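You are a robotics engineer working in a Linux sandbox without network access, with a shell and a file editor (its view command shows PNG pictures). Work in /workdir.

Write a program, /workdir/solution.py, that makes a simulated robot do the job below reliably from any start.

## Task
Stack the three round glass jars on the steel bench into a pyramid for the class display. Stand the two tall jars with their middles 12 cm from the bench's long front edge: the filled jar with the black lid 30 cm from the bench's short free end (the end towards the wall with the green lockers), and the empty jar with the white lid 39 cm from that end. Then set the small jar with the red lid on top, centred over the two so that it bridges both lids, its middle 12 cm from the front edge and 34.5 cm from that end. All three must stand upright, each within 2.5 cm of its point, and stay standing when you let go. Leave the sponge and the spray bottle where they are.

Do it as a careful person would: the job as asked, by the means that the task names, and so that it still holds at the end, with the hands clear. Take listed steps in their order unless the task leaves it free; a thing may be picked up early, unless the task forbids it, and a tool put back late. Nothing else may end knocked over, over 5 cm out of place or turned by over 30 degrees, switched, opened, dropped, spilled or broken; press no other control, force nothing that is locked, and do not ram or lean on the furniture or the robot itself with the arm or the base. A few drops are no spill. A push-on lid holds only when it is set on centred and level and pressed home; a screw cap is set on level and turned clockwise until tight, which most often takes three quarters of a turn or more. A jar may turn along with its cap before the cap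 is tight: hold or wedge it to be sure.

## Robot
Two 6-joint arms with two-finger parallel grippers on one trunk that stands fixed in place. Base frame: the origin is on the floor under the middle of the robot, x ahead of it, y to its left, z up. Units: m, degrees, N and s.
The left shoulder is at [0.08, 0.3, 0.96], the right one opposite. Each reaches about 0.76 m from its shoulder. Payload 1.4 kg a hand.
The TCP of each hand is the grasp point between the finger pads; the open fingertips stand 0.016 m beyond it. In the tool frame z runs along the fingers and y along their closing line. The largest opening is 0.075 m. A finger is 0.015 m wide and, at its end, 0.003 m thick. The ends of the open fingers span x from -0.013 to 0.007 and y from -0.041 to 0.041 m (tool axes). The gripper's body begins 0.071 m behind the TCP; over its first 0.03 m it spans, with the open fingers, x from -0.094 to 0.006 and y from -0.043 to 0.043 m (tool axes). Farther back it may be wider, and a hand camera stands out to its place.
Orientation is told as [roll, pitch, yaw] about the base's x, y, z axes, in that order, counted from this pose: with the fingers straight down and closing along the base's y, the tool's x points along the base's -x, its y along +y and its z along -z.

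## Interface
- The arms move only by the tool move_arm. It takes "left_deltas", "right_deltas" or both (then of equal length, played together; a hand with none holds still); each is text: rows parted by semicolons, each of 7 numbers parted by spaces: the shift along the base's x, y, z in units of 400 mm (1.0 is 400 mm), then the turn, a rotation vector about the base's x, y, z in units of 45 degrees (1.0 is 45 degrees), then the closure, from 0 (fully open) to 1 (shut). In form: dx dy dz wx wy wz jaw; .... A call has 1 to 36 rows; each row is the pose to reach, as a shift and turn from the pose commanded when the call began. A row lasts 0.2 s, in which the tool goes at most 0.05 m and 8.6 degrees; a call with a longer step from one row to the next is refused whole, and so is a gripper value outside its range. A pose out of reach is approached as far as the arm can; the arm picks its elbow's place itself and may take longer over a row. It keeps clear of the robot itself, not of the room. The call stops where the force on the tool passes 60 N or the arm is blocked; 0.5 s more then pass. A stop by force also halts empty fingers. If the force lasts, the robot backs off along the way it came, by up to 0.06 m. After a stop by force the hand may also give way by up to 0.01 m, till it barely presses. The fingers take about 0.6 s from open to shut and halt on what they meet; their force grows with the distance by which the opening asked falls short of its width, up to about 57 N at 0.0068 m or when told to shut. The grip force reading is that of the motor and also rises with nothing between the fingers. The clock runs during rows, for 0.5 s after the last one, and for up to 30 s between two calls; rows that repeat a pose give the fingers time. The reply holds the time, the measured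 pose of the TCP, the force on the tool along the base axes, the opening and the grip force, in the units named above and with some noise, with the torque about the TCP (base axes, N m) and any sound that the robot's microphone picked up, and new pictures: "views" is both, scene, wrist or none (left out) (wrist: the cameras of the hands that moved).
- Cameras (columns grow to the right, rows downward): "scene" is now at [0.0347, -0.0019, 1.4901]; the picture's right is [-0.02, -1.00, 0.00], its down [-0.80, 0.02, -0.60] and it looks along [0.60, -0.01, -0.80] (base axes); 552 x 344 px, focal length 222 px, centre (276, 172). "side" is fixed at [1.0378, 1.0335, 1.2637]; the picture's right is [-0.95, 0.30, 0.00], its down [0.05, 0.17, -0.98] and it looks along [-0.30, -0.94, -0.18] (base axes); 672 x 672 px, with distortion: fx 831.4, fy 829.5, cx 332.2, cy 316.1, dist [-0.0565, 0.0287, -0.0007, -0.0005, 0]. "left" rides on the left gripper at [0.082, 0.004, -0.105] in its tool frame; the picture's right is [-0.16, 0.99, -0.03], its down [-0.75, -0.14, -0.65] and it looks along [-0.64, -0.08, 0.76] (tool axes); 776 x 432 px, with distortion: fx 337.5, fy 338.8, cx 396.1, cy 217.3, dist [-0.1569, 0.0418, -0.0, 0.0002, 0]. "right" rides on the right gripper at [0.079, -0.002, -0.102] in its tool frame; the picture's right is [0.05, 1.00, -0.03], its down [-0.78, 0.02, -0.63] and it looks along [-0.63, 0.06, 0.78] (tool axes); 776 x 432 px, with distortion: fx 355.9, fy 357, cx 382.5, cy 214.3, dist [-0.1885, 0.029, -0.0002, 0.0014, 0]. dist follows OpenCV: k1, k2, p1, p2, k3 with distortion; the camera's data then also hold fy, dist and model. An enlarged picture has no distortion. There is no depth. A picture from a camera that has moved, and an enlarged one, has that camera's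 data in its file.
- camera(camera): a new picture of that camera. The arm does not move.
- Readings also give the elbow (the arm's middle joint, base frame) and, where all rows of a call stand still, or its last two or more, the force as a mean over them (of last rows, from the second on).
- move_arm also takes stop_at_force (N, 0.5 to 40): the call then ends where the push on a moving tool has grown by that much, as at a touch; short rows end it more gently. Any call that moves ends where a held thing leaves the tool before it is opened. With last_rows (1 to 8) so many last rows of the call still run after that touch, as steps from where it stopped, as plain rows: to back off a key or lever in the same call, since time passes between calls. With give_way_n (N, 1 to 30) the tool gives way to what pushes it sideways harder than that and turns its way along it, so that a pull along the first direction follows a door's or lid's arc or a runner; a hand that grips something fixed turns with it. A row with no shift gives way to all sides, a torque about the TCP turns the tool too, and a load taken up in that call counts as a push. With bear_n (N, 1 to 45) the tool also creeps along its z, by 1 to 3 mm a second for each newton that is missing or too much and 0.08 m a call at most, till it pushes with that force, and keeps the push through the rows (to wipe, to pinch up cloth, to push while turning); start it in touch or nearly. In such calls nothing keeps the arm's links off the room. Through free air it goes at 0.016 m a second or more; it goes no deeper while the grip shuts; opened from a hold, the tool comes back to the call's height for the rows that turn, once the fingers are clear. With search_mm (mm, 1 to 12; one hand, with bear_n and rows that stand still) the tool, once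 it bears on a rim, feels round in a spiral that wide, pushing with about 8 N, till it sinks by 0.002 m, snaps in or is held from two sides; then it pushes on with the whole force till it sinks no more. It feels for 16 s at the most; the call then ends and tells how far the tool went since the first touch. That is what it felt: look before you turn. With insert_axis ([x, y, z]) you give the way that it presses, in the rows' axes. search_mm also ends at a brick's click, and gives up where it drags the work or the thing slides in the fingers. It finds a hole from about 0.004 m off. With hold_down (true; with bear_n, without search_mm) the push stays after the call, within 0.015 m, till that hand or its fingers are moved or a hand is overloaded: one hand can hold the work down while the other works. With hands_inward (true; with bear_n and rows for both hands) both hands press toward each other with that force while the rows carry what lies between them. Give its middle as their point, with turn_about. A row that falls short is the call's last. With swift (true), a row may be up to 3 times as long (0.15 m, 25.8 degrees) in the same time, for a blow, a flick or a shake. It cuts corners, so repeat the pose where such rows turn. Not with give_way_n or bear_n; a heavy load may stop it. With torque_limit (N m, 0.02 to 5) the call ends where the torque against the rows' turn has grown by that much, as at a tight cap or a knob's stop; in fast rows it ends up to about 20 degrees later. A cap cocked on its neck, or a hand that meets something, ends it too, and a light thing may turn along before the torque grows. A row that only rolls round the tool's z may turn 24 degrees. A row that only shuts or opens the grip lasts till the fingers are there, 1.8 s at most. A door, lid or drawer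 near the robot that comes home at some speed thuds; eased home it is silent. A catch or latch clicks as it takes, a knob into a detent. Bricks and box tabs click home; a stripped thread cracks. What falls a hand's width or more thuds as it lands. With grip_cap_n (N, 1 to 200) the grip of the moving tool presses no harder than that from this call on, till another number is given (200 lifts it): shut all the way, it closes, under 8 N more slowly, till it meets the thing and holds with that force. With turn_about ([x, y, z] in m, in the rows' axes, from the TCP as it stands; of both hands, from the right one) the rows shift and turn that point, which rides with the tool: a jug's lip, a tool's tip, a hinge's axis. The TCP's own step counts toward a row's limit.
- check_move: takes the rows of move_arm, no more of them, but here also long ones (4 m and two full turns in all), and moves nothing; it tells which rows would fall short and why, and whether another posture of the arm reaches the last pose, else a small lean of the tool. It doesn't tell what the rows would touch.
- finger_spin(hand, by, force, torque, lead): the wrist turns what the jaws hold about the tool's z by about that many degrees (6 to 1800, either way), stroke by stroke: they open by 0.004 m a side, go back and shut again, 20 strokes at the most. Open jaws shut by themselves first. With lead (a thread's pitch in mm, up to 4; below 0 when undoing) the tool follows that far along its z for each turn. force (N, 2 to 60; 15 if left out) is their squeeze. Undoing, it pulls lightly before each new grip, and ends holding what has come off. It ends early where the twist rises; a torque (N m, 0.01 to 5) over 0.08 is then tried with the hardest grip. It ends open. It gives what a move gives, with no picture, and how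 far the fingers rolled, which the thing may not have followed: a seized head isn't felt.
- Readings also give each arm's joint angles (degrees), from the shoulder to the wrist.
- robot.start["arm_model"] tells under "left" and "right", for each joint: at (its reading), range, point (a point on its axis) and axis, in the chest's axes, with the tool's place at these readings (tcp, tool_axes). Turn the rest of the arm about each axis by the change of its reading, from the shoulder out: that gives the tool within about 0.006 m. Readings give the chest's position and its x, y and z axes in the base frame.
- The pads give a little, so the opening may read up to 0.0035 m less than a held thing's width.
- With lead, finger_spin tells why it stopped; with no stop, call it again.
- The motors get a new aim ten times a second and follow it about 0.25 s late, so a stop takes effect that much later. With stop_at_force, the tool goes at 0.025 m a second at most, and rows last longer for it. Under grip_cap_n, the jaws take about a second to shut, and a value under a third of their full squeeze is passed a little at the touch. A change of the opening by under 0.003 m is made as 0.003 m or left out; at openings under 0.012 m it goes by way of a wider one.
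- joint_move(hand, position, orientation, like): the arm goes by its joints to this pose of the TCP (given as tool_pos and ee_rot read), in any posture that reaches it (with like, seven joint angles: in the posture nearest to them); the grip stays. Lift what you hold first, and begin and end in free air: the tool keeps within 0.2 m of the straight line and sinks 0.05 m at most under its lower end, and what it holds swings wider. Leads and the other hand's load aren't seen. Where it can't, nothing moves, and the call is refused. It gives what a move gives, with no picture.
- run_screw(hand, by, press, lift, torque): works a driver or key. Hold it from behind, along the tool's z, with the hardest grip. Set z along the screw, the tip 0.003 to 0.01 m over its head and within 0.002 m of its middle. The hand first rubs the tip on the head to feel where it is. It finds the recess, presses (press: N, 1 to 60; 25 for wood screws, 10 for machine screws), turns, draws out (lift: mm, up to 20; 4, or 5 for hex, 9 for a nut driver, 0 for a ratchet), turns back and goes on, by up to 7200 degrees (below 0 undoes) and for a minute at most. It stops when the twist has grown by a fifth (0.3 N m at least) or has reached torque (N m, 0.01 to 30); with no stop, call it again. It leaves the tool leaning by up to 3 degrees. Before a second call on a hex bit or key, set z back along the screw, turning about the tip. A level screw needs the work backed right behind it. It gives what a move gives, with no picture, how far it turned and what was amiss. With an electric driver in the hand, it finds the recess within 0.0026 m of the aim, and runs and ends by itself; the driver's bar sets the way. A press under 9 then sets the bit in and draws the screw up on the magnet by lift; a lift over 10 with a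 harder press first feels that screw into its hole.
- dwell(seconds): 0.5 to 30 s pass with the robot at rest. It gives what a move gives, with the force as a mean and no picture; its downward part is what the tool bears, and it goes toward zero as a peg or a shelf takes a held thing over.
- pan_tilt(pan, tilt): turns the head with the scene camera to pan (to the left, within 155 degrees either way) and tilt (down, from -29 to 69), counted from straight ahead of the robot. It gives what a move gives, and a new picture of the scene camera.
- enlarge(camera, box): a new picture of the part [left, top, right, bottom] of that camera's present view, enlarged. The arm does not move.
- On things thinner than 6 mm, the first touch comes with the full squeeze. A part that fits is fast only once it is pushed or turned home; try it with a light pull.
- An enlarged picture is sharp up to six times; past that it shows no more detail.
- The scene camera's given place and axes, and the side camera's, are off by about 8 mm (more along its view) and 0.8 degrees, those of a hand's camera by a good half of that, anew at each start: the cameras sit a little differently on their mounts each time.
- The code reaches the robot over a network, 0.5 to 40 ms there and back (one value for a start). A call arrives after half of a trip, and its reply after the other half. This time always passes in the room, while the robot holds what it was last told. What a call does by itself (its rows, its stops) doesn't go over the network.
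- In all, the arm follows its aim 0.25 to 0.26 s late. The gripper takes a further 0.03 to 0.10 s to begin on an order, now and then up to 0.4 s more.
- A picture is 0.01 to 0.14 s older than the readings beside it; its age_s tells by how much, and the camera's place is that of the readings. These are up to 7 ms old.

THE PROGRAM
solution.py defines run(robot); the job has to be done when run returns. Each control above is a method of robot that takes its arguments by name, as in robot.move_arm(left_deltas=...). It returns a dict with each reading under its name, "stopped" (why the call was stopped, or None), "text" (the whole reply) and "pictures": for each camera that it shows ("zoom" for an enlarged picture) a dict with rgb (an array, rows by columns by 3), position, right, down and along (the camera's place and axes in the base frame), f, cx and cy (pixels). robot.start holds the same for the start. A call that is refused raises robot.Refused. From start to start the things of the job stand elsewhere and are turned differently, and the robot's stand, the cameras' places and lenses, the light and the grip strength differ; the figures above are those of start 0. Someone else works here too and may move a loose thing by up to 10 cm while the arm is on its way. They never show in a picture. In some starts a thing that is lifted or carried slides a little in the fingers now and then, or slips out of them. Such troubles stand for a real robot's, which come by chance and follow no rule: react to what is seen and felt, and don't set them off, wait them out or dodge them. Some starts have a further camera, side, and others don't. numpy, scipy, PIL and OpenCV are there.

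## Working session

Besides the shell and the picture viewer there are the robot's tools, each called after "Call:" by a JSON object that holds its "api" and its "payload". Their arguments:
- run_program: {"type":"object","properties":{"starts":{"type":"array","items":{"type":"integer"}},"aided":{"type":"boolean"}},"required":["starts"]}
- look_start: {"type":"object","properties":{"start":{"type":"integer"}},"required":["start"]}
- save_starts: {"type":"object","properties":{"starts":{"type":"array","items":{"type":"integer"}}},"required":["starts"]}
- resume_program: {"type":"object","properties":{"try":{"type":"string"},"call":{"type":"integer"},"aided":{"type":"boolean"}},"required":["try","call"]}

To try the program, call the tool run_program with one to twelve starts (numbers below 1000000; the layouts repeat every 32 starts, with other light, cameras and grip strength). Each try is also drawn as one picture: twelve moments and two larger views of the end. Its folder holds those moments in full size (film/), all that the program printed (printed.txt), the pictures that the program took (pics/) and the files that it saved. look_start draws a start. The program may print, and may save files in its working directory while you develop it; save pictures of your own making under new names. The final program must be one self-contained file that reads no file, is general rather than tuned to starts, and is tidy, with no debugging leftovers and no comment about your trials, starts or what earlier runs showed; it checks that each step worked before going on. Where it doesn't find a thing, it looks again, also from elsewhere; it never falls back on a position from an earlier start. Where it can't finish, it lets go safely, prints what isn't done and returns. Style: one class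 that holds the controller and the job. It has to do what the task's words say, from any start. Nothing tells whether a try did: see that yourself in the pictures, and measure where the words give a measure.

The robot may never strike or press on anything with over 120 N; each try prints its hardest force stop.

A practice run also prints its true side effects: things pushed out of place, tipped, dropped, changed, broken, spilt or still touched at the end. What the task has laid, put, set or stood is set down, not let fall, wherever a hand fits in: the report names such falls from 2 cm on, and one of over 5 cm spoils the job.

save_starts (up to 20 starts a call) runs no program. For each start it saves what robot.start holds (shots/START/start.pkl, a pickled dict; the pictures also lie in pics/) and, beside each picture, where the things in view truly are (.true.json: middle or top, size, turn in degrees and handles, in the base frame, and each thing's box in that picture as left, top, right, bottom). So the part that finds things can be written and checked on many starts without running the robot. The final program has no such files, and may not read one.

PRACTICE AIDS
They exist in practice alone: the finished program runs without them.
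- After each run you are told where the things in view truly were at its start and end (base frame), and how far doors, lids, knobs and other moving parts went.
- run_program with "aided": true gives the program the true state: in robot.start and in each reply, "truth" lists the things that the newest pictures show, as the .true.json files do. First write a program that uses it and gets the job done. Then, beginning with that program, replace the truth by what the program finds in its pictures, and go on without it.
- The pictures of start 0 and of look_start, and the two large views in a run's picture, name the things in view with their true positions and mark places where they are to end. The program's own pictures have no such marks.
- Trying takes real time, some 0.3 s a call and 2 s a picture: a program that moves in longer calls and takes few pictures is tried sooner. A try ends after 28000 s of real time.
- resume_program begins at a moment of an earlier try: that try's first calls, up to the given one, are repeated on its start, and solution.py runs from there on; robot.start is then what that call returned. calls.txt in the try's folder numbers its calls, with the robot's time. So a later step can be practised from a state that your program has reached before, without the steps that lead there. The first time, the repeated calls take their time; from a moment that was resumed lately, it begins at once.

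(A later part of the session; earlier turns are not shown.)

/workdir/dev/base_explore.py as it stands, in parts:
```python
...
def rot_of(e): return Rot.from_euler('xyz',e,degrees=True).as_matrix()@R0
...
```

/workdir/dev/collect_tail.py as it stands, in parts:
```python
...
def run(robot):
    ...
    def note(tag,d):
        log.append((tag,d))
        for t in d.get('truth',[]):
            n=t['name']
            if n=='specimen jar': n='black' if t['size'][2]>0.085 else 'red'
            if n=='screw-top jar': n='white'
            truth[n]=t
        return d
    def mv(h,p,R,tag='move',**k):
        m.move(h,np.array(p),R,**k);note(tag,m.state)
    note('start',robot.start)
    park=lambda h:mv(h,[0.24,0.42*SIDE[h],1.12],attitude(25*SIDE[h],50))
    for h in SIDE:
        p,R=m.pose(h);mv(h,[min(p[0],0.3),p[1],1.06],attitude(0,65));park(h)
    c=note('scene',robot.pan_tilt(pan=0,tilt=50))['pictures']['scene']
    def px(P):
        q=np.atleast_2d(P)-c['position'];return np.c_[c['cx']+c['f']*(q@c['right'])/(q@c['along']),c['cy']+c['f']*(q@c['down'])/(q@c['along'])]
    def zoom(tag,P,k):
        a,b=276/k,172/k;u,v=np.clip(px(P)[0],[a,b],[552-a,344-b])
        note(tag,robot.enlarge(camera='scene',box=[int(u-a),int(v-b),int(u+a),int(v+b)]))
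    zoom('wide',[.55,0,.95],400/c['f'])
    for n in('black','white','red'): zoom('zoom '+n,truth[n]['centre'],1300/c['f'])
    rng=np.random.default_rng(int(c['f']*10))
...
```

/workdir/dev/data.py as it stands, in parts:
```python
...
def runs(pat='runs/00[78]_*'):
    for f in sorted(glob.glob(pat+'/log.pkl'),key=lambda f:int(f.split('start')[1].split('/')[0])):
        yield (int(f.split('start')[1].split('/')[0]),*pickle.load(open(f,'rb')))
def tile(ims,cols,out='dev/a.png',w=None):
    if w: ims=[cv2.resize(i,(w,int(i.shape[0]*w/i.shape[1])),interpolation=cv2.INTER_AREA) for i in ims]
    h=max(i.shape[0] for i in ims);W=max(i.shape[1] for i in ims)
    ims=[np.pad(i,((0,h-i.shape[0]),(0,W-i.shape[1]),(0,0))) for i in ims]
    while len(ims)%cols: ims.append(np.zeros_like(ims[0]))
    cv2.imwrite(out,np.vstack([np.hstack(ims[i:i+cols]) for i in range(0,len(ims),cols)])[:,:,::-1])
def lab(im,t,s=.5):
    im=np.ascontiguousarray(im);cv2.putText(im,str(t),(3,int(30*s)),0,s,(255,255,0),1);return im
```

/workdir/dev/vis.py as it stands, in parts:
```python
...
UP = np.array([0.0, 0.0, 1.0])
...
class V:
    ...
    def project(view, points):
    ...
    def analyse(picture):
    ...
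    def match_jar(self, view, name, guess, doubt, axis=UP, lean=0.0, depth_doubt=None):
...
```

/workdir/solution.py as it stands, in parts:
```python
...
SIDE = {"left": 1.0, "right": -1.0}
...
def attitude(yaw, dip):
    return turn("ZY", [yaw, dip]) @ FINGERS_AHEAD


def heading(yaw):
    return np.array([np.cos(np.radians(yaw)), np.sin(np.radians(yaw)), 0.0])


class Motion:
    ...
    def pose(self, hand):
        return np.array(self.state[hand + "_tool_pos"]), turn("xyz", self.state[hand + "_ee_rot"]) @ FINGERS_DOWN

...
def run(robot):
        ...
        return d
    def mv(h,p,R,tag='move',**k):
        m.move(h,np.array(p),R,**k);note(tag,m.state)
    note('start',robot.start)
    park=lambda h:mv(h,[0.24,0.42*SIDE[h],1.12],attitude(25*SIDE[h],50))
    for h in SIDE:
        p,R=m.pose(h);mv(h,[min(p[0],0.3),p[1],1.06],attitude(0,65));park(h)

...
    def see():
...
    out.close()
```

View /workdir/dev/a.png

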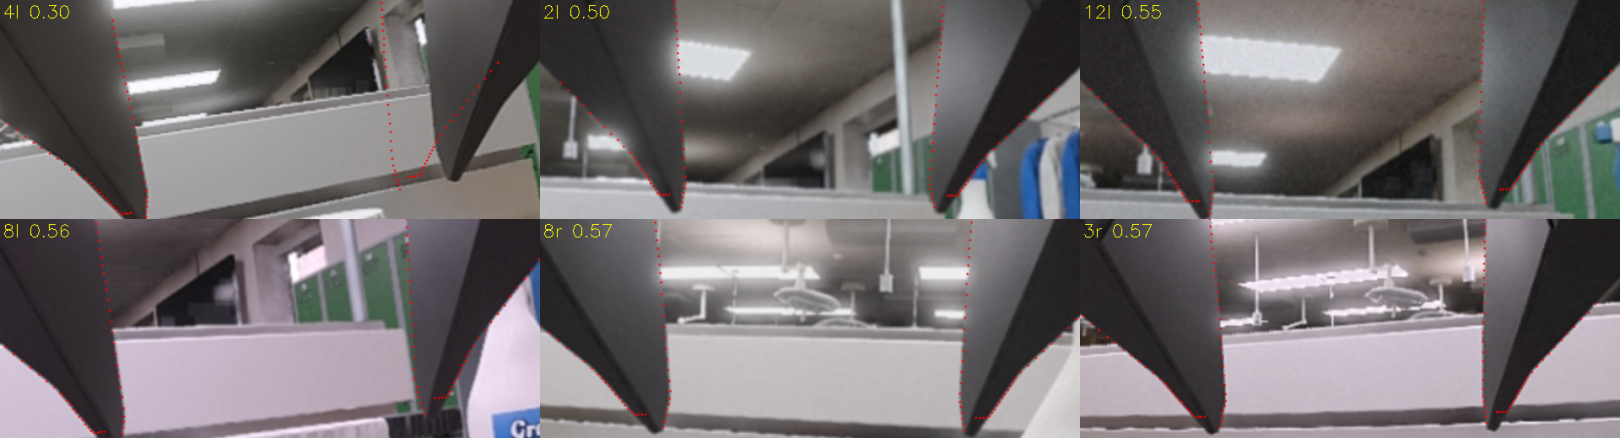

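```bash
cd /workdir; python3 - <<'E'
t=open('dev/collect_tail.py').read()
t=t[:t.index("    c=note('scene'")]+'''
    v=V();h='right';n='black'
    t=truth[n];P=np.array([*t['centre'][:2],t['foot_top_z'][1]])
    yaw=np.degrees(np.arctan2(P[1]-.3*SIDE[h],P[0]-.06));u=heading(yaw);R=attitude(yaw,35);y=R[:,1]
    mv(h,P-.13*u+.12*UP,R);mv(h,P-.07*u+.01*UP,R)
    est=[P,UP,.04,4.]
    def see():
        d=robot.camera(camera=h);c=v.analyse(d['pictures'][h]);r=v.match_jar(c,n,est[0],est[2],est[1],est[3]);est[:]=r.top,r.axis,.008,0.
        return '%6.1f %6.1f %6.1f r%4.1f'%((r.top-P)@u*1e3,(r.top-P)@y*1e3,(r.top-P)[2]*1e3,np.degrees(r.axis@y))
    out=open('lat.txt','w');print(see(),file=out)
    for f,l,sp in [(0,2,.02)]*4+[(0,-2,.02)]*5+[(0,1,.002)]*6+[(0,-4,.003),(0,4,.003),(0,-4,.003),(0,4,.003),(10,0,.02),(10,0,.02),(-20,0,.02),(10,0,.01),(10,0,.01)]:
        p0=m.pose(h)[0];mv(h,p0+(f*u+l*y)/1e3,R,speed=sp);a=see();robot.dwell(seconds=.5);b=see()
        print(f,l,'read %5.1f'%((m.pose(h)[0]-p0)@y*1e3),'| off',a,'|',b,file=out)
    out.close()
'''
open('solution.py','w').write(open('dev/motion_v0.py').read()+open('dev/vis.py').read()+t)
E
```

```text
(no output)
```

Call:
{"api": "run_program", "payload": {"starts": [4], "aided": true}}

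```text
start 4: the program ran to its end; ended at 78 s after 103 calls; force stops 0; side effects: none; picture: runs/009_start4/film.png
truly, at the start (base frame, m): specimen jar middle [0.654, -0.054, 0.933], turned 176.0 degrees; fluid worktop top [0.747, 0.042, 0.878], turned -94.0 degrees; screw-top jar middle [0.696, 0.108, 0.932], turned -84.0 degrees; specimen jar middle [0.573, 0.164, 0.913], turned 122.0 degrees; sponge middle [0.543, -0.25, 0.894]; lid middle [0.696, 0.108, 0.982], turned -84.0 degrees; fluid cupboard left door middle [0.463, 0.288, 0.473], turned to 0.0 degrees (shut 0.0, open 100.0); fluid pump outlet valve middle [0.646, 0.566, 1.098], turned to -0.0 degrees (shut 0.0, open 90.0)
truly, at the end (base frame, m): specimen jar middle [0.654, -0.054, 0.933], turned 176.0 degrees; fluid worktop top [0.747, 0.042, 0.878], turned -94.0 degrees; screw-top jar middle [0.696, 0.108, 0.932], turned -84.0 degrees; specimen jar middle [0.573, 0.164, 0.913], turned 122.0 degrees; lid middle [0.696, 0.108, 0.982], turned -84.0 degrees; sponge middle [0.543, -0.25, 0.894]; second disinfectant bottle trigger middle [0.81, -0.239, 1.103], turned to -0.0 degrees (shut 0.0, open 20.0); disinfectant bottle middle [0.814, -0.276, 1.013], turned -85.0 degrees; fluid pump outlet valve middle [0.646, 0.566, 1.098], turned to -0.0 degrees (shut 0.0, open 90.0)
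truly, parts that move: fluid cupboard left door turns from 0 (shut) to 100 (open) degrees: 0 at the start, 0 to 0 on the way, 0 at the end; fluid pump outlet valve turns from 0 (shut) to 90 (open) degrees: -0 at the start, -0 to -0 on the way, -0 at the end; second disinfectant bottle trigger turns from 0 (shut) to 20 (open) degrees: -0 at the start, -0 to -0 on the way, -0 at the end
```

```bash
cd /workdir; cat runs/009*/lat.txt
```

```text
  10.6   -1.0   -5.0 r-1.9
0 2 read   1.9 | off   10.5    1.6   -4.1 r-2.0 |   10.3    1.6   -4.1 r-1.9
0 2 read   2.3 | off   11.0    1.5   -4.0 r-1.8 |   10.7    1.5   -4.4 r-1.9
0 2 read   2.2 | off   11.5    1.4   -4.5 r-1.6 |   11.3    1.2   -4.5 r-1.8
0 2 read   1.9 | off   11.4    1.0   -4.2 r-1.9 |   11.7    1.0   -4.4 r-2.0
0 -2 read  -2.0 | off   10.9   -1.8   -4.0 r-2.0 |   10.8   -1.7   -4.0 r-2.0
0 -2 read  -1.5 | off   11.1   -2.0   -3.5 r-2.0 |   11.3   -2.0   -3.6 r-2.0
0 -2 read  -1.5 | off   11.2   -2.1   -4.2 r-2.1 |   11.3   -2.0   -4.3 r-2.0
0 -2 read  -2.1 | off   11.2   -1.7   -3.8 r-1.9 |   10.9   -1.8   -3.8 r-1.9
0 -2 read  -3.5 | off   11.0   -2.4   -4.5 r-1.8 |   11.2   -2.0   -4.1 r-1.9
0 1 read   3.2 | off   11.1   -0.1   -3.5 r-1.9 |   10.8   -0.1   -3.5 r-1.8
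0 1 read   0.9 | off   11.1    0.9   -4.4 r-1.8 |   11.2    0.9   -4.5 r-1.8
0 1 read   0.4 | off   11.2    1.1   -3.5 r-2.0 |   11.0    1.0   -3.4 r-2.0
0 1 read   0.4 | off   11.0    1.1   -3.4 r-2.0 |   11.4    1.1   -3.6 r-2.0
0 1 read   1.5 | off   11.2    1.2   -3.8 r-1.9 |   10.9    1.1   -3.7 r-2.0
0 1 read   1.5 | off   10.7    0.3   -4.4 r-1.8 |   11.2    0.9   -3.8 r-1.9
0 -4 read  -3.7 | off   11.1   -1.9   -3.4 r-1.9 |   10.9   -1.9   -3.3 r-1.9
0 4 read   4.3 | off   10.9    0.9   -3.5 r-2.0 |   10.9    0.8   -3.6 r-2.0
0 -4 read  -2.9 | off   11.0   -0.8   -4.0 r-1.9 |   10.8   -1.8   -3.9 r-1.9
0 4 read   3.8 | off   11.4    0.9   -3.9 r-1.9 |   11.2    1.0   -3.9 r-1.9
10 0 read  -1.2 | off   11.2   -1.5   -4.5 r-1.9 |   11.1   -1.6   -4.2 r-2.0
10 0 read  -0.8 | off   11.4   -3.2   -4.5 r-2.1 |   11.4   -3.2   -4.3 r-2.1
-20 0 read   0.7 | off   10.8   -1.5   -3.3 r-1.9 |   10.9   -1.5   -3.3 r-1.9
10 0 read   1.1 | off   11.2    0.2   -4.4 r-1.9 |   11.0   -0.1   -4.2 r-1.9
10 0 read  -2.1 | off   11.4   -1.2   -4.3 r-2.1 |   11.5   -0.9   -4.0 r-2.0
```

```bash
cd /workdir && ls -la . src dev && cat src/00_head.py
```

```text
.:
total 48
drwxr-xr-x  8 agent agent  4096 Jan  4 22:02 .
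drwxr-xr-x 22 root  root   4096 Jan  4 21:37 ..
drwxr-xr-x  2 agent agent  4096 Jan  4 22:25 dev
drwxr-xr-x  2 agent agent  4096 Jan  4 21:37 pics
drwxr-xr-x 27 agent agent  4096 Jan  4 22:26 runs
drwxr-xr-x 22 agent agent  4096 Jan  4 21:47 shots
-rw-r--r--  1 agent agent 15127 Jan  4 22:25 solution.py
drwxr-xr-x  2 agent agent  4096 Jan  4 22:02 src
drwxr-xr-x  3 agent agent  4096 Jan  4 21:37 start0

dev:
total 8056
drwxr-xr-x 2 agent agent    4096 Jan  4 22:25 .
drwxr-xr-x 8 agent agent    4096 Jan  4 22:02 ..
-rw-r--r-- 1 agent agent  821243 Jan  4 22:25 a.png
-rw-r--r-- 1 agent agent     324 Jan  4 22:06 acc.py
-rw-r--r-- 1 agent agent 1118902 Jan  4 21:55 b.png
-rw-r--r-- 1 agent agent    1622 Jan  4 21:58 base_explore.py
-rw-r--r-- 1 agent agent    1968 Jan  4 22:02 collect_tail.py
-rw-r--r-- 1 agent agent     814 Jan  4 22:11 data.py
-rw-r--r-- 1 agent agent    1942 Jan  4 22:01 fric.py
-rw-r--r-- 1 agent agent     415 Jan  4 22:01 fric2.py
-rw-r--r-- 1 agent agent    1492 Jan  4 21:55 grid.py
-rw-r--r-- 1 agent agent    1408 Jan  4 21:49 kin.py
-rw-r--r-- 1 agent agent 3709815 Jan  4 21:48 m0.png
-rw-r--r-- 1 agent agent 2498801 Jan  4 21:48 m1.png
-rw-r--r-- 1 agent agent     531 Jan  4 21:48 mont.py
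-rw-r--r-- 1 agent agent    4287 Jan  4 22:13 motion_v0.py
-rw-r--r-- 1 agent agent    2027 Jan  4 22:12 prof.py
-rw-r--r-- 1 agent agent    1218 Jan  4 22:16 t_avg.py
-rw-r--r-- 1 agent agent    2333 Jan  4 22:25 t_fing.py
-rw-r--r-- 1 agent agent    1342 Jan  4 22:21 t_hand.py
-rw-r--r-- 1 agent agent     728 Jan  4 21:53 tile.py
-rw-r--r-- 1 agent agent     841 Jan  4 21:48 truths.py
-rw-r--r-- 1 agent agent    9155 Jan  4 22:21 vis.py

src:
total 16
drwxr-xr-x 2 agent agent 4096 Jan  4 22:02 .
drwxr-xr-x 8 agent agent 4096 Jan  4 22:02 ..
-rw-r--r-- 1 agent agent 4287 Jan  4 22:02 00_head.py
import cv2
import numpy as np
from scipy.spatial.transform import Rotation

SIDE = {"left": 1.0, "right": -1.0}
UP = np.array([0.0, 0.0, 1.0])
FINGERS_AHEAD = np.array([[0.0, 0.0, 1.0], [0.0, 1.0, 0.0], [-1.0, 0.0, 0.0]])
FINGERS_DOWN = np.diag([-1.0, 1.0, -1.0])
UPPER_ARM, FOREARM, FOREARM_KINK, WRIST_LINK = 0.264, 0.2522, 13.76, 0.074
WRIST_TO_TCP = np.array([0.044, 0.0, 0.1663])
JOINT_LOW = np.array([-140.0, -88.0, 13.76, -88.0, -88.0, -118.0])
JOINT_HIGH = np.array([140.0, 118.0, 175.0, 88.0, 88.0, 118.0])
DEAD_BAND = np.array([0.22, 0.8, 0.5, 0.5, 0.38, 0.3])


def turn(axes, angles):
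    return Rotation.from_euler(axes, angles, degrees=True).as_matrix()


def attitude(yaw, dip):
    return turn("ZY", [yaw, dip]) @ FINGERS_AHEAD


def heading(yaw):
    return np.array([np.cos(np.radians(yaw)), np.sin(np.radians(yaw)), 0.0])


class Motion:
    def __init__(self, robot):
        self.robot = robot
        self.state = robot.start
        self.lag = {hand: np.zeros(6) for hand in SIDE}
        self.jaw = {hand: 0.0 for hand in SIDE}

    def pose(self, hand):
        return np.array(self.state[hand + "_tool_pos"]), turn("xyz", self.state[hand + "_ee_rot"]) @ FINGERS_DOWN

    @staticmethod
    def joints(hand, pos, rot):
        """Joint angles for TCP poses (arrays of any leading shape); out of reach, the elbow is straight."""
        wrist = pos - rot @ WRIST_TO_TCP - [0.06, 0.3 * SIDE[hand], 0.96]
        swing = np.arctan2(wrist[..., 1], wrist[..., 0])
        cos, sin = np.cos(swing)[..., None], np.sin(swing)[..., None]
        out, across = cos * rot[..., 0, :] + sin * rot[..., 1, :], cos * rot[..., 1, :] - sin * rot[..., 0, :]
        pitch = np.arctan2(-rot[..., 2, 2], out[..., 2])
        yaw = np.arcsin(np.clip(across[..., 2], -1, 1))
        roll = np.arctan2(across[..., 0], across[..., 1])
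        far = np.hypot(wrist[..., 0], wrist[..., 1]) - 0.02 - WRIST_LINK * np.cos(pitch)
        high = wrist[..., 2] + WRIST_LINK * np.sin(pitch)
        bend = np.arccos(np.clip((far**2 + high**2 - UPPER_ARM**2 - FOREARM**2) / (2 * UPPER_ARM * FOREARM), -1, 1))
        shoulder = np.arctan2(far, high) - np.arctan2(FOREARM * np.sin(bend), UPPER_ARM + FOREARM * np.cos(bend))
        angles = np.stack([swing, shoulder, bend, pitch - shoulder - bend, yaw, roll], -1)
        return np.degrees(angles) + [0, 0, FOREARM_KINK, 90 - FOREARM_KINK, 0, 0]

    @staticmethod
    def tool_pose(hand, angles):
        swing, shoulder, elbow, wrist, yaw, roll = angles
        pitch = shoulder + elbow - 90 + wrist
        leans = np.radians([shoulder, shoulder + elbow - FOREARM_KINK, pitch + 90])
        links = np.array([UPPER_ARM, FOREARM, WRIST_LINK])
        rot = turn("Z", swing) @ turn("YZX", [pitch, yaw, roll]) @ FINGERS_AHEAD
        pos = heading(swing) * (0.02 + links @ np.sin(leans)) + UP * (links @ np.cos(leans))
        return pos + rot @ WRIST_TO_TCP + [0.06, 0.3 * SIDE[hand], 0.96], rot

    def move(self, hand, pos, rot, speed=0.15, **options):
        pos0, rot0 = self.pose(hand)
        spin = Rotation.from_matrix(rot @ rot0.T).as_rotvec()
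        count = int(np.clip(np.ceil(max(np.linalg.norm(pos - pos0) / (0.2 * speed), np.linalg.norm(spin) / 0.085)), 2, 35))
        shares = np.linspace(0, 1, count + 1)[1:]
        shares -= 0.3 * np.sin(2 * np.pi * shares) / (2 * np.pi)
        before, lag = self.joints(hand, pos0, rot0), self.lag[hand]
        origin, axes = self.tool_pose(hand, before + lag)
        rows = []
        for share in shares:
            angles = self.joints(hand, pos0 + share * (pos - pos0), Rotation.from_rotvec(share * spin).as_matrix() @ rot0)
            lag, before = np.clip(lag + 12 * (angles - before), -DEAD_BAND, DEAD_BAND), angles
            aim, aim_axes = self.tool_pose(hand, angles + lag)
            rows.append([*(aim - origin) / 0.4, *Rotation.from_matrix(aim_axes @ axes.T).as_rotvec(degrees=True) / 45, self.jaw[hand]])
        text = ";".join(" ".join(f"{value:.5f}" for value in row) for row in rows)
        self.state = self.robot.move_arm(**{hand + "_deltas": text}, **options)
        self.lag[hand] = np.clip(before + lag - self.joints(hand, *self.pose(hand)), -DEAD_BAND, DEAD_BAND)
        self.state["aim"] = (hand, pos, rot)
        return self.state["stopped"] is None
```

```bash
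cd /workdir && cat dev/vis.py && cat dev/data.py
```

```text
import cv2
import numpy as np
from collections import namedtuple
from scipy.spatial.transform import Rotation
UP = np.array([0.0, 0.0, 1.0])
Jar = namedtuple("Jar", "lid body height")
JARS = {"black": Jar(0.0336, 0.040, 0.110), "white": Jar(0.0355, 0.042, 0.1115), "red": Jar(0.0303, 0.036, 0.070)}
Sighting = namedtuple("Sighting", "score top axis")
COLOURS = {  # weights of the red, dark and yellow maps on the lid and on the body
    "black": ([-0.3, 0.15, -0.1], [-0.1, -0.1, 0.15]),
    "white": ([-0.3, -0.15, -0.2], [0.0, -0.15, -0.2]),
    "red": ([0.2, 0.0, 0.0], [-0.05, 0.0, 0.1]),
}
def unit(v): return v/np.linalg.norm(v,axis=-1,keepdims=True)
class V:
    def __init__(self): self.random=np.random.default_rng(0); self.size=1.0
    @staticmethod
    def project(view, points):
        ray = points - view["position"]
        depth = np.maximum(ray @ view["along"], 0.01)
        x, y = ray @ view["right"] / depth, ray @ view["down"] / depth
        if "dist" in view:
            k1, k2, p1, p2, k3 = view["dist"]
            r2 = np.minimum(x * x + y * y, 3.0)
            gain = 1 + r2 * (k1 + r2 * (k2 + r2 * k3))
            x, y = (x * gain + 2 * p1 * x * y + p2 * (r2 + 2 * x * x),
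                    y * gain + 2 * p2 * x * y + p1 * (r2 + 2 * y * y))
        return np.stack([view["cx"] + view["f"] * x, view["cy"] + view.get("fy", view["f"]) * y], -1) - 0.5

    @staticmethod
    def analyse(picture):
        rgb = cv2.GaussianBlur(picture["rgb"].astype(np.float32), (0, 0), 0.7)
        gx, gy = cv2.Scharr(rgb, -1, 1, 0) / 32, cv2.Scharr(rgb, -1, 0, 1) / 32
        xx, xy, yy = (cv2.GaussianBlur(part.mean(-1), (0, 0), 0.8) for part in (gx * gx, gx * gy, gy * gy))
        strongest = cv2.dilate(xx + yy, np.ones((5, 5), np.uint8)) + 1.5 + 3 * np.percentile(xx + yy, 25)
        bright = rgb.min(-1)
        grey = np.median(rgb[bright >= np.median(bright)], axis=0)
        red, green, blue = np.moveaxis(rgb / grey, -1, 0)
        value = np.maximum(np.maximum(red, green), blue)
        ramp = lambda x, low, high: np.clip((x - low) / (high - low), 0, 1)
        redness = ramp((red - np.maximum(green, blue)) / (value + 0.05), 0.3, 0.45)
        maps = [(xx - yy) / strongest, 2 * xy / strongest, redness, ramp(value, 0.6, 0.4) * (1 - redness),
                ramp((np.minimum(red, green) - blue) / (value + 0.1), 0.12, 0.25) * (1 - redness)]
        return dict(picture, maps=np.dstack(maps).astype(np.float32),
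                    green=ramp((green - np.maximum(red, blue)) / (value + 0.1), 0.08, 0.16),
                    blue=ramp((blue - red) / (value + 0.1), 0.25, 0.4)*(blue>green))

    def jar_template(self, view, name, top, axis):
        lid, body, height = np.multiply(JARS[name], self.size)
        eye = view["position"] - top
        above = eye @ axis
        near = unit(eye - above * axis)
        side, distance = np.cross(axis, near), eye @ near

        def surface(radius, drop, angle):
            radius, drop, angle = (np.reshape(part, (-1, 1)) for part in (radius, drop, angle))
            return top - drop * axis + radius * (np.cos(angle) * near + np.sin(angle) * side)

        half = np.linspace(-1.4, 1.4, 21)
        curves = [(surface(lid - 0.0005, 0.0003, half), 1.0), (surface(lid, 0.015, half), 0.25), (surface(lid, 0.0185, half), 0.25),
                  (surface(body - 0.001, height - 0.003, half), 0.5 if above > 0.2 else 0.0),
                  (surface(lid - 0.0007, 0.0, half + np.pi), np.clip(12 * above / distance - 0.5, 0, 1.3))]
        curves += [(surface(lid, [0.005, 0.010], angle), 0.02) for angle in half]
        flanks = [((lid, lid), (0.0015, 0.0135), 0.6), ((lid - 0.0015, body - 0.002), (0.0235, 0.031), 0.35),
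                  ((body - 0.0004,) * 2, (0.036, height - 0.012), 0.6 if name == "white" else 0.3),
                  ((body - 0.0036,) * 2, (0.042, height - 0.012), 0.0 if name == "white" else 0.3)]
        flanks += [((lid + gap * np.linalg.norm(eye) / view["f"],) * 2, (0.002, 0.013), -0.2) for gap in (2.5, 4, 6)]
        for radii, drops, weight in flanks:
            radius, drop = np.linspace(*radii, 10), np.linspace(*drops, 10)
            slope = (radii[1] - radii[0]) / (drops[1] - drops[0])
            angle = np.arccos(np.clip((radius - slope * (above + drop)) / distance, -1, 1))
            if angle.max() < 2.1:
                curves += [(surface(radius, drop, angle), weight), (surface(radius, drop, -angle), weight)]
        points, weights = self.edge_template(view, curves)
        spots = np.linspace(-1, 1, 12)
        for patch, colour in zip((surface(lid, np.resize([0.004, 0.011], 12), spots),
                                  surface(0.9 * body, np.resize([0.045, 0.058], 12), spots)), COLOURS[name]):
            points = np.vstack([points, patch])
            weights = np.vstack([weights, np.tile([0, 0, *colour], (len(patch), 1)) / len(patch)])
        return points, weights

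    def edge_template(self, view, curves):
        points, weights = [], []
        total = sum(max(weight, 0) for _, weight in curves)
        for curve, weight in curves:
            if weight:
                dx, dy = np.diff(self.project(view, curve), axis=0).T
                normal = 2 * np.arctan2(dx, -dy)
                points.append((curve[1:] + curve[:-1]) / 2)
                weights.append(np.c_[np.cos(normal), np.sin(normal), np.zeros((len(dx), 3))] * weight / total / len(dx))
        return np.vstack(points), np.vstack(weights)

    @staticmethod
    def scores(view, pixels, weights):
        found = cv2.remap(view["maps"], pixels.astype(np.float32), None, cv2.INTER_LINEAR)
        return found.reshape(len(pixels), -1) @ weights.astype(np.float32).ravel()

    def slide(self, view, points, weights, span):
        """Best scoring shift of a template over the picture, within span pixels."""
        steps = np.linspace(-span, span, int(np.clip(2 * span, 9, 30 + span / 2)))
        shifts = np.stack(np.meshgrid(steps, steps), -1).reshape(-1, 1, 2).astype(np.float32)
        scores = self.scores(view, self.project(view, points).astype(np.float32) + shifts, weights)
        return scores.max(), shifts[scores.argmax(), 0]

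    def align(self, view, points, weights, pivot, spread):
        """Cross-entropy search for the small rigid motion that lays a template best on the picture."""
        ray = unit(pivot - view["position"])
        across = unit(np.cross(view["down"], ray))
        frame = np.array([across, np.cross(ray, across), ray])
        mean, cover = np.zeros(6), np.eye(6)
        for _ in range(10):
            draws = self.random.multivariate_normal(mean, cover, 200)
            draws[0] = mean
            shifts, turns = (draws * spread)[:, :3] @ frame, (draws * spread)[:, 3:] @ frame
            moved = points + shifts[:, None] + np.cross(turns[:, None], points - pivot)
            scores = self.scores(view, self.project(view, moved), weights)
            order = np.argsort(0.001 * (draws**2).sum(1) - scores)[:25]
            mean, cover = draws[order].mean(0), 0.75 * np.cov(draws[order].T) + 0.25 * cover
        return scores[order[0]], shifts[order[0]], turns[order[0]]

    def sweep(self, view, name, top, axis, span, depths, rolls):
        ray = unit(top - view["position"])
        found = []
        for further in depths:
            for roll in rolls:
                place, tilted = top + further * ray, Rotation.from_rotvec(ray * roll, degrees=True).apply(axis)
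                score, shift = self.slide(view, *self.jar_template(view, name, place, tilted), span)
                found.append(Sighting(score, self.shifted(view, place, shift), tilted))
        return sorted(found, key=lambda sighting: -sighting.score)

    def match_jar(self, view, name, guess, doubt, axis=UP, lean=0.0, depth_doubt=None):
        depth = (guess - view["position"]) @ view["along"]
        pixel = depth / view["f"]
        count = np.round((depth_doubt or doubt) / (0.04 * depth))
        _, top, axis = self.sweep(view, name, guess, axis, doubt / pixel, np.arange(-count, count + 1) * 0.04 * depth, {-lean, 0.0, lean})[0]
        depth = (top - view["position"]) @ view["along"]
        found = []
        for _, top, axis in self.sweep(view, name, top, axis, max(0.004 / pixel, 3), np.linspace(-0.06, 0.06, 11) * depth, set(np.linspace(-0.6, 0.6, 5) * lean))[:3]:
            spread = np.array([0.7 * pixel, pixel, 0.008 * depth, 0.025, 0.0, 0.012])
            score, shift, spin = self.align(view, *self.jar_template(view, name, top, axis), top, spread)
            found.append(Sighting(score - np.clip(COLOURS[name], 0, None).sum() * 0.8, top + shift, Rotation.from_rotvec(spin).apply(axis)))
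        return max(found, key=lambda sighting: sighting.score)

    def shifted(self, view, point, pixels):
        """The point at the same depth whose picture lies so many pixels further on."""
        wanted = self.project(view, point) + pixels
        scale = (point - view["position"]) @ view["along"] / view["f"]
        for _ in range(6):
            point = point + scale * (wanted - self.project(view, point)) @ np.array([view["right"], view["down"]])
        return point
import pickle,glob,cv2,numpy as np
def runs(pat='runs/00[78]_*'):
    for f in sorted(glob.glob(pat+'/log.pkl'),key=lambda f:int(f.split('start')[1].split('/')[0])):
        yield (int(f.split('start')[1].split('/')[0]),*pickle.load(open(f,'rb')))
def tile(ims,cols,out='dev/a.png',w=None):
    if w: ims=[cv2.resize(i,(w,int(i.shape[0]*w/i.shape[1])),interpolation=cv2.INTER_AREA) for i in ims]
    h=max(i.shape[0] for i in ims);W=max(i.shape[1] for i in ims)
    ims=[np.pad(i,((0,h-i.shape[0]),(0,W-i.shape[1]),(0,0))) for i in ims]
    while len(ims)%cols: ims.append(np.zeros_like(ims[0]))
    cv2.imwrite(out,np.vstack([np.hstack(ims[i:i+cols]) for i in range(0,len(ims),cols)])[:,:,::-1])
def lab(im,t,s=.5):
    im=np.ascontiguousarray(im);cv2.putText(im,str(t),(3,int(30*s)),0,s,(255,255,0),1);return im
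```

```bash
cd /workdir && cat dev/t_fing.py && cat dev/collect_tail.py && cat dev/t_hand.py
```

```text
import sys,time;sys.path.insert(0,'dev')
from data import *;from vis import *;from kin import rot_of
from scipy.optimize import minimize
np.set_printoptions(precision=1,suppress=True,linewidth=200)
v=V();views=[]
for s,T,L in runs():
    for h in('left','right'):
        D=[d for t,d in L if t.startswith('look') and d['aim'][0]==h][:2]
        if not D: continue
        cs=[v.analyse(d['pictures'][h]) for d in D];d=D[0];R=rot_of(d[h+'_ee_rot']);c=dict(cs[0],maps=np.mean([c['maps'] for c in cs],0),name=f'{s}{h[0]}')
        c['position']=(c['position']-d[h+'_tool_pos'])@R
        for k in('right','down','along'): c[k]=c[k]@R
        views.append(c)
def tmpl(c,p):
    x0,x1,x2,x3,y0,y1,y2,zt,zc=p
    V_=np.array([(x3,37.5,-22),(x2,37.5,-3),(x1,37.5,zt),(x0-2,37.5,zt),(x0,38,zc),(x0,y0,zc),(x0,y1,-5),(x0,y2,-30)])/1e3
    W=[1,1,.5,0,.3,1,1]
    return v.edge_template(c,[(np.linspace(a,b,int(2+10*w))*[1,s,1],w) for a,b,w in zip(V_,V_[1:],W) for s in(-1,1)])
p=np.array([4,-9,-27,-44,40,44,55,16,14.]);piv=np.array([0,0,.012])
for it in range(5):
    off=[];sc=[]
    for c in views:
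        pts,w=tmpl(c,p);ray=unit(piv-c['position']);best=(-9,)
        for dz in np.linspace(-.016,.016,13):
            a,sh=v.slide(c,pts+dz*ray,w,30)
            if a>best[0]: best=(a,v.shifted(c,piv+dz*ray,sh)-piv)
        a,sh,sp=v.align(c,pts+best[1],w,piv+best[1],np.array([.0005,.0008,.002,0,0,.008]));off.append((best[1]+sh,sp));sc.append(a)
    o=np.array([a for a,b in off]);print(it,p,np.mean(sc).round(3),np.min(sc).round(3),o.mean(0)*1e3,o.std(0)*1e3,np.degrees([b for a,b in off]).std(0))
    def f(q):
        t=0
        for c,(a,b) in zip(views,off):
            pts,w=tmpl(c,q);t+=v.scores(c,v.project(c,pts+a+np.cross(b,pts-piv))[None],w)[0]
        return -t/len(views)+1e-4*((q-p)**2).sum()
    if it<4: p=minimize(f,p,method='Nelder-Mead',options=dict(maxfev=300,initial_simplex=np.vstack([p,p+np.eye(9)]))).x
ims=[]
for c,(a,b),s in zip(views,off,sc):
    pts,w=tmpl(c,p);im=cv2.resize(c['rgb'],None,fx=2,fy=2)
    for u in v.project(c,pts+a+np.cross(b,pts-piv))*2+1: cv2.circle(im,(int(u[0]),int(u[1])),1,(255,0,0),-1)
    u=v.project(c,piv+a)*2;ims.append((s,lab(cv2.getRectSubPix(im,(640,260),(u[0],u[1]+90))[::-1,::-1],f"{c['name']} {s:.2f}",.7)))
tile([i for _,i in sorted(ims,key=lambda x:x[0])[:6]],3,w=540)

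import pickle
def pack(d):
    d=dict(d);d['pictures']={k:dict(v,rgb=None) for k,v in d.get('pictures',{}).items()};return d
def run(robot):
    m=Motion(robot);log=[];truth={}
    def note(tag,d):
        log.append((tag,d))
        for t in d.get('truth',[]):
            n=t['name']
            if n=='specimen jar': n='black' if t['size'][2]>0.085 else 'red'
            if n=='screw-top jar': n='white'
            truth[n]=t
        return d
    def mv(h,p,R,tag='move',**k):
        m.move(h,np.array(p),R,**k);note(tag,m.state)
    note('start',robot.start)
    park=lambda h:mv(h,[0.24,0.42*SIDE[h],1.12],attitude(25*SIDE[h],50))
    for h in SIDE:
        p,R=m.pose(h);mv(h,[min(p[0],0.3),p[1],1.06],attitude(0,65));park(h)
    c=note('scene',robot.pan_tilt(pan=0,tilt=50))['pictures']['scene']
    def px(P):
        q=np.atleast_2d(P)-c['position'];return np.c_[c['cx']+c['f']*(q@c['right'])/(q@c['along']),c['cy']+c['f']*(q@c['down'])/(q@c['along'])]
    def zoom(tag,P,k):
        a,b=276/k,172/k;u,v=np.clip(px(P)[0],[a,b],[552-a,344-b])
        note(tag,robot.enlarge(camera='scene',box=[int(u-a),int(v-b),int(u+a),int(v+b)]))
    zoom('wide',[.55,0,.95],400/c['f'])
    for n in('black','white','red'): zoom('zoom '+n,truth[n]['centre'],1300/c['f'])
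    rng=np.random.default_rng(int(c['f']*10))
    for h,n,dip in(('right','black',35),('left','white',rng.uniform(25,35)),('right','white',rng.uniform(22,30)),('left','red',45)):
        t=truth[n];P=np.array([*t['centre'][:2],t['foot_top_z'][1]-0.005])
        yaw=np.degrees(np.arctan2(P[1]-.3*SIDE[h],P[0]-.06));u=heading(yaw);R=attitude(yaw,dip)
        if m.joints(h,P-.05*u+.03*UP,R)[2]<25: continue
        mv(h,P-.13*u+.12*UP,R)
        for back,up in((0.10,0.04),(0.07,0.025),(0.05,0.02 if (h,n)==('left','white') else 0.005)):
            mv(h,P-back*u+up*UP,R,tag='look '+n,speed=.06,views='wrist')
        mv(h,P-.13*u+.12*UP,R);park(h)
    pickle.dump((truth,log),open('log.pkl','wb'))
import sys,time;sys.path.insert(0,'dev')
from data import *;from vis import *
np.set_printoptions(precision=1,suppress=True,linewidth=200)
v=V();ims={};t0=time.time();N=0
for s,T,L in runs():
    out={};v.size=T['fluid worktop']['size'][0]/.9
    for t,d in L:
        if t.startswith('look'):
            n=t[5:];h=d['aim'][0];c=v.analyse(d['pictures'][h]);P=np.array([*T[n]['centre'][:2],T[n]['foot_top_z'][1]+(.0035 if n=='white' else 0)])
            r=v.match_jar(c,n,P,.04,lean=4.);N+=1
            y=d['aim'][2][:,1];out.setdefault((n,h),[]).append([(r.top-P)@np.cross(y,UP)*1e3,(r.top-P)@y*1e3,np.degrees(r.axis@y)])
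            im=cv2.resize(c['rgb'],None,fx=2,fy=2);p=v.project(c,v.jar_template(c,n,r.top,r.axis)[0][:-24])*2+.5
            for u in p: cv2.circle(im,(int(u[0]+.5),int(u[1]+.5)),1,(0,255,255) if n=='red' else (255,0,0),-1)
            u=v.project(c,r.top)*2
            ims.setdefault(n,[]).append((r.score,lab(cv2.getRectSubPix(im,(380,260),(u[0],u[1]-70))[::-1,::-1],f'{s} {h} {r.score:.2f}',.7)))
    print(s,' | '.join(k[0][0]+k[1][0]+' '+' '.join(','.join(f % a for a in col) for f,col in zip(('%.0f','%.1f','%.0f'),np.array(x).T)) for k,x in out.items() if k[0]!='red'))
print((time.time()-t0)/N)
tile([i for n,k in(('white',12),('black',6),('red',6)) for _,i in sorted(ims[n],key=lambda x:x[0])[:k]],6,w=280)
```

```bash
cd /workdir && cat > dev/t0.py <<'E'
import sys;sys.path.insert(0,'dev')
from data import *
ims=[]
for s,T,L in runs():
    for t,d in L:
        if t=='scene' and s in (0,2,4,5,9,11,13,15,17): ims.append(lab(d['pictures']['scene']['rgb'],s))
tile(ims,3)
E
python3 dev/t0.py
```

```text
(no output)
```

View /workdir/dev/a.png

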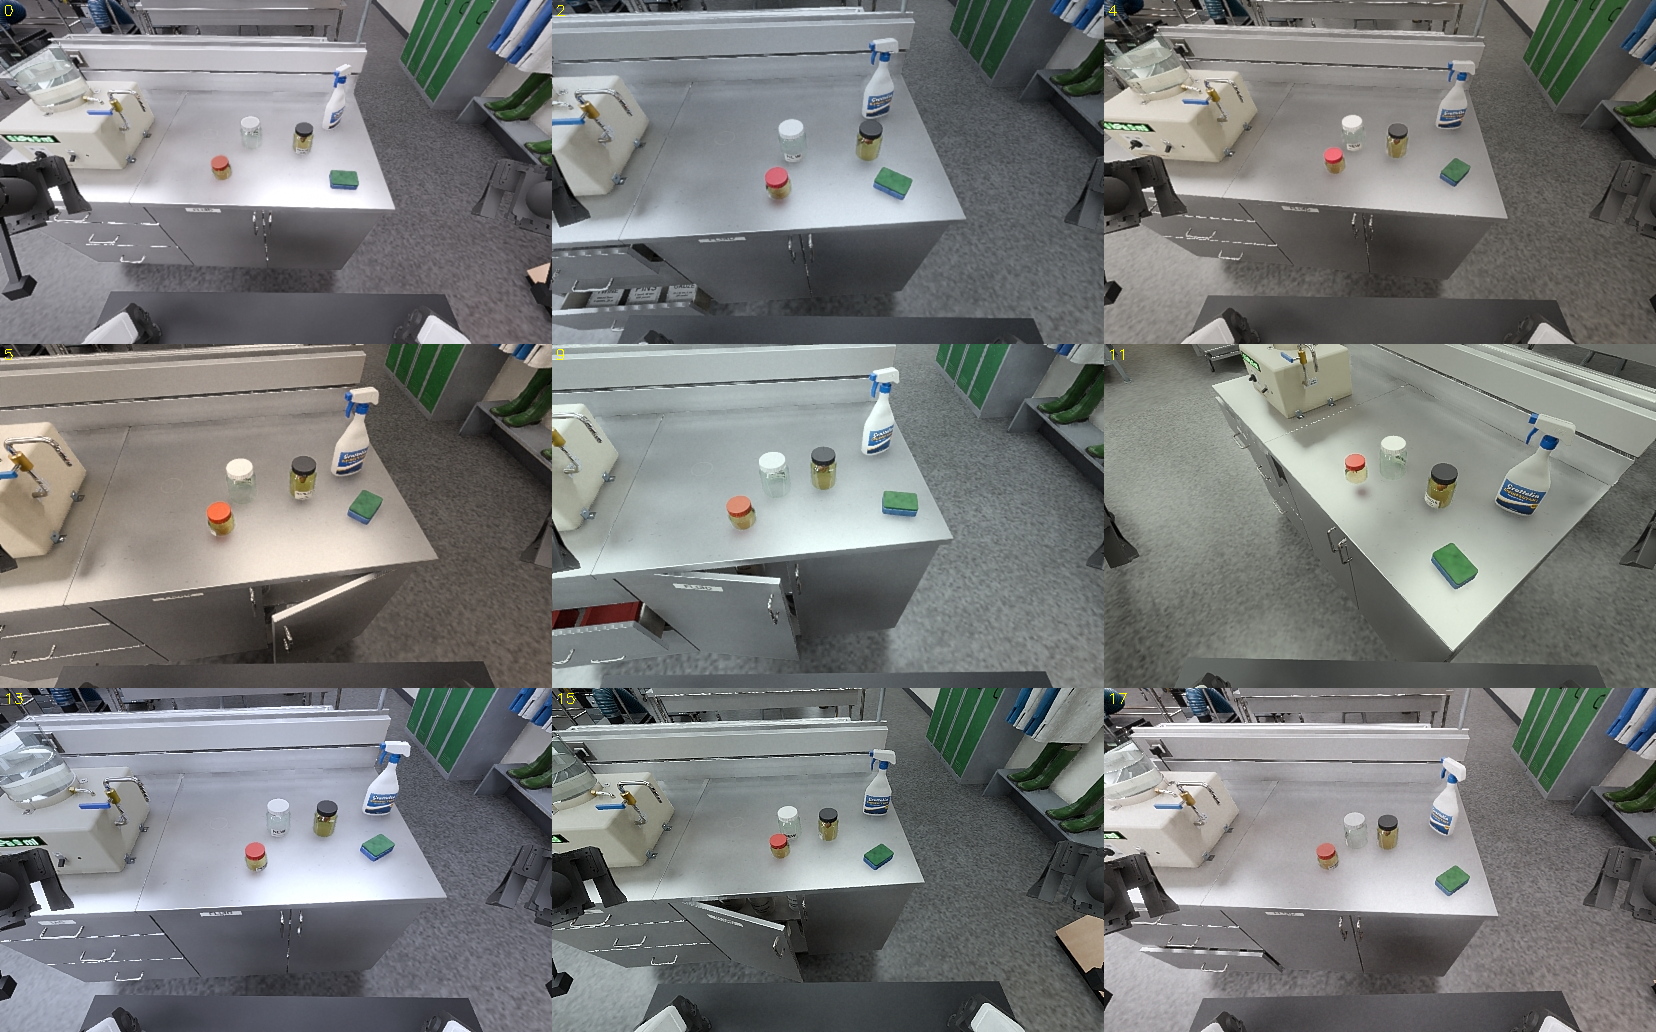

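```bash
cd /workdir && cat > dev/t0.py <<'E'
import sys;sys.path.insert(0,'dev')
from data import *;from vis import *;from kin import rot_of
v=V();ims=[]
for s,T,L in runs():
    if s not in (0,1,4,5,8,12): continue
    h='left' if s%2==0 else 'right'
    d=[d for t,d in L if t.startswith('look') and d['aim'][0]==h][0];c=d['pictures'][h];R=rot_of(d[h+'_ee_rot'])
    u=v.project(c,np.array(d[h+'_tool_pos'])+R@[0,0,.0])
    im=cv2.getRectSubPix(c['rgb'],(320,130),(u[0],u[1]+25))
    ims.append(lab(cv2.resize(((im/255.)**.6*255).astype(np.uint8),None,fx=2.6,fy=2.6,interpolation=cv2.INTER_CUBIC)[::-1,::-1],s))
tile(ims,2)
E
python3 dev/t0.py
```

```text
(no output)
```

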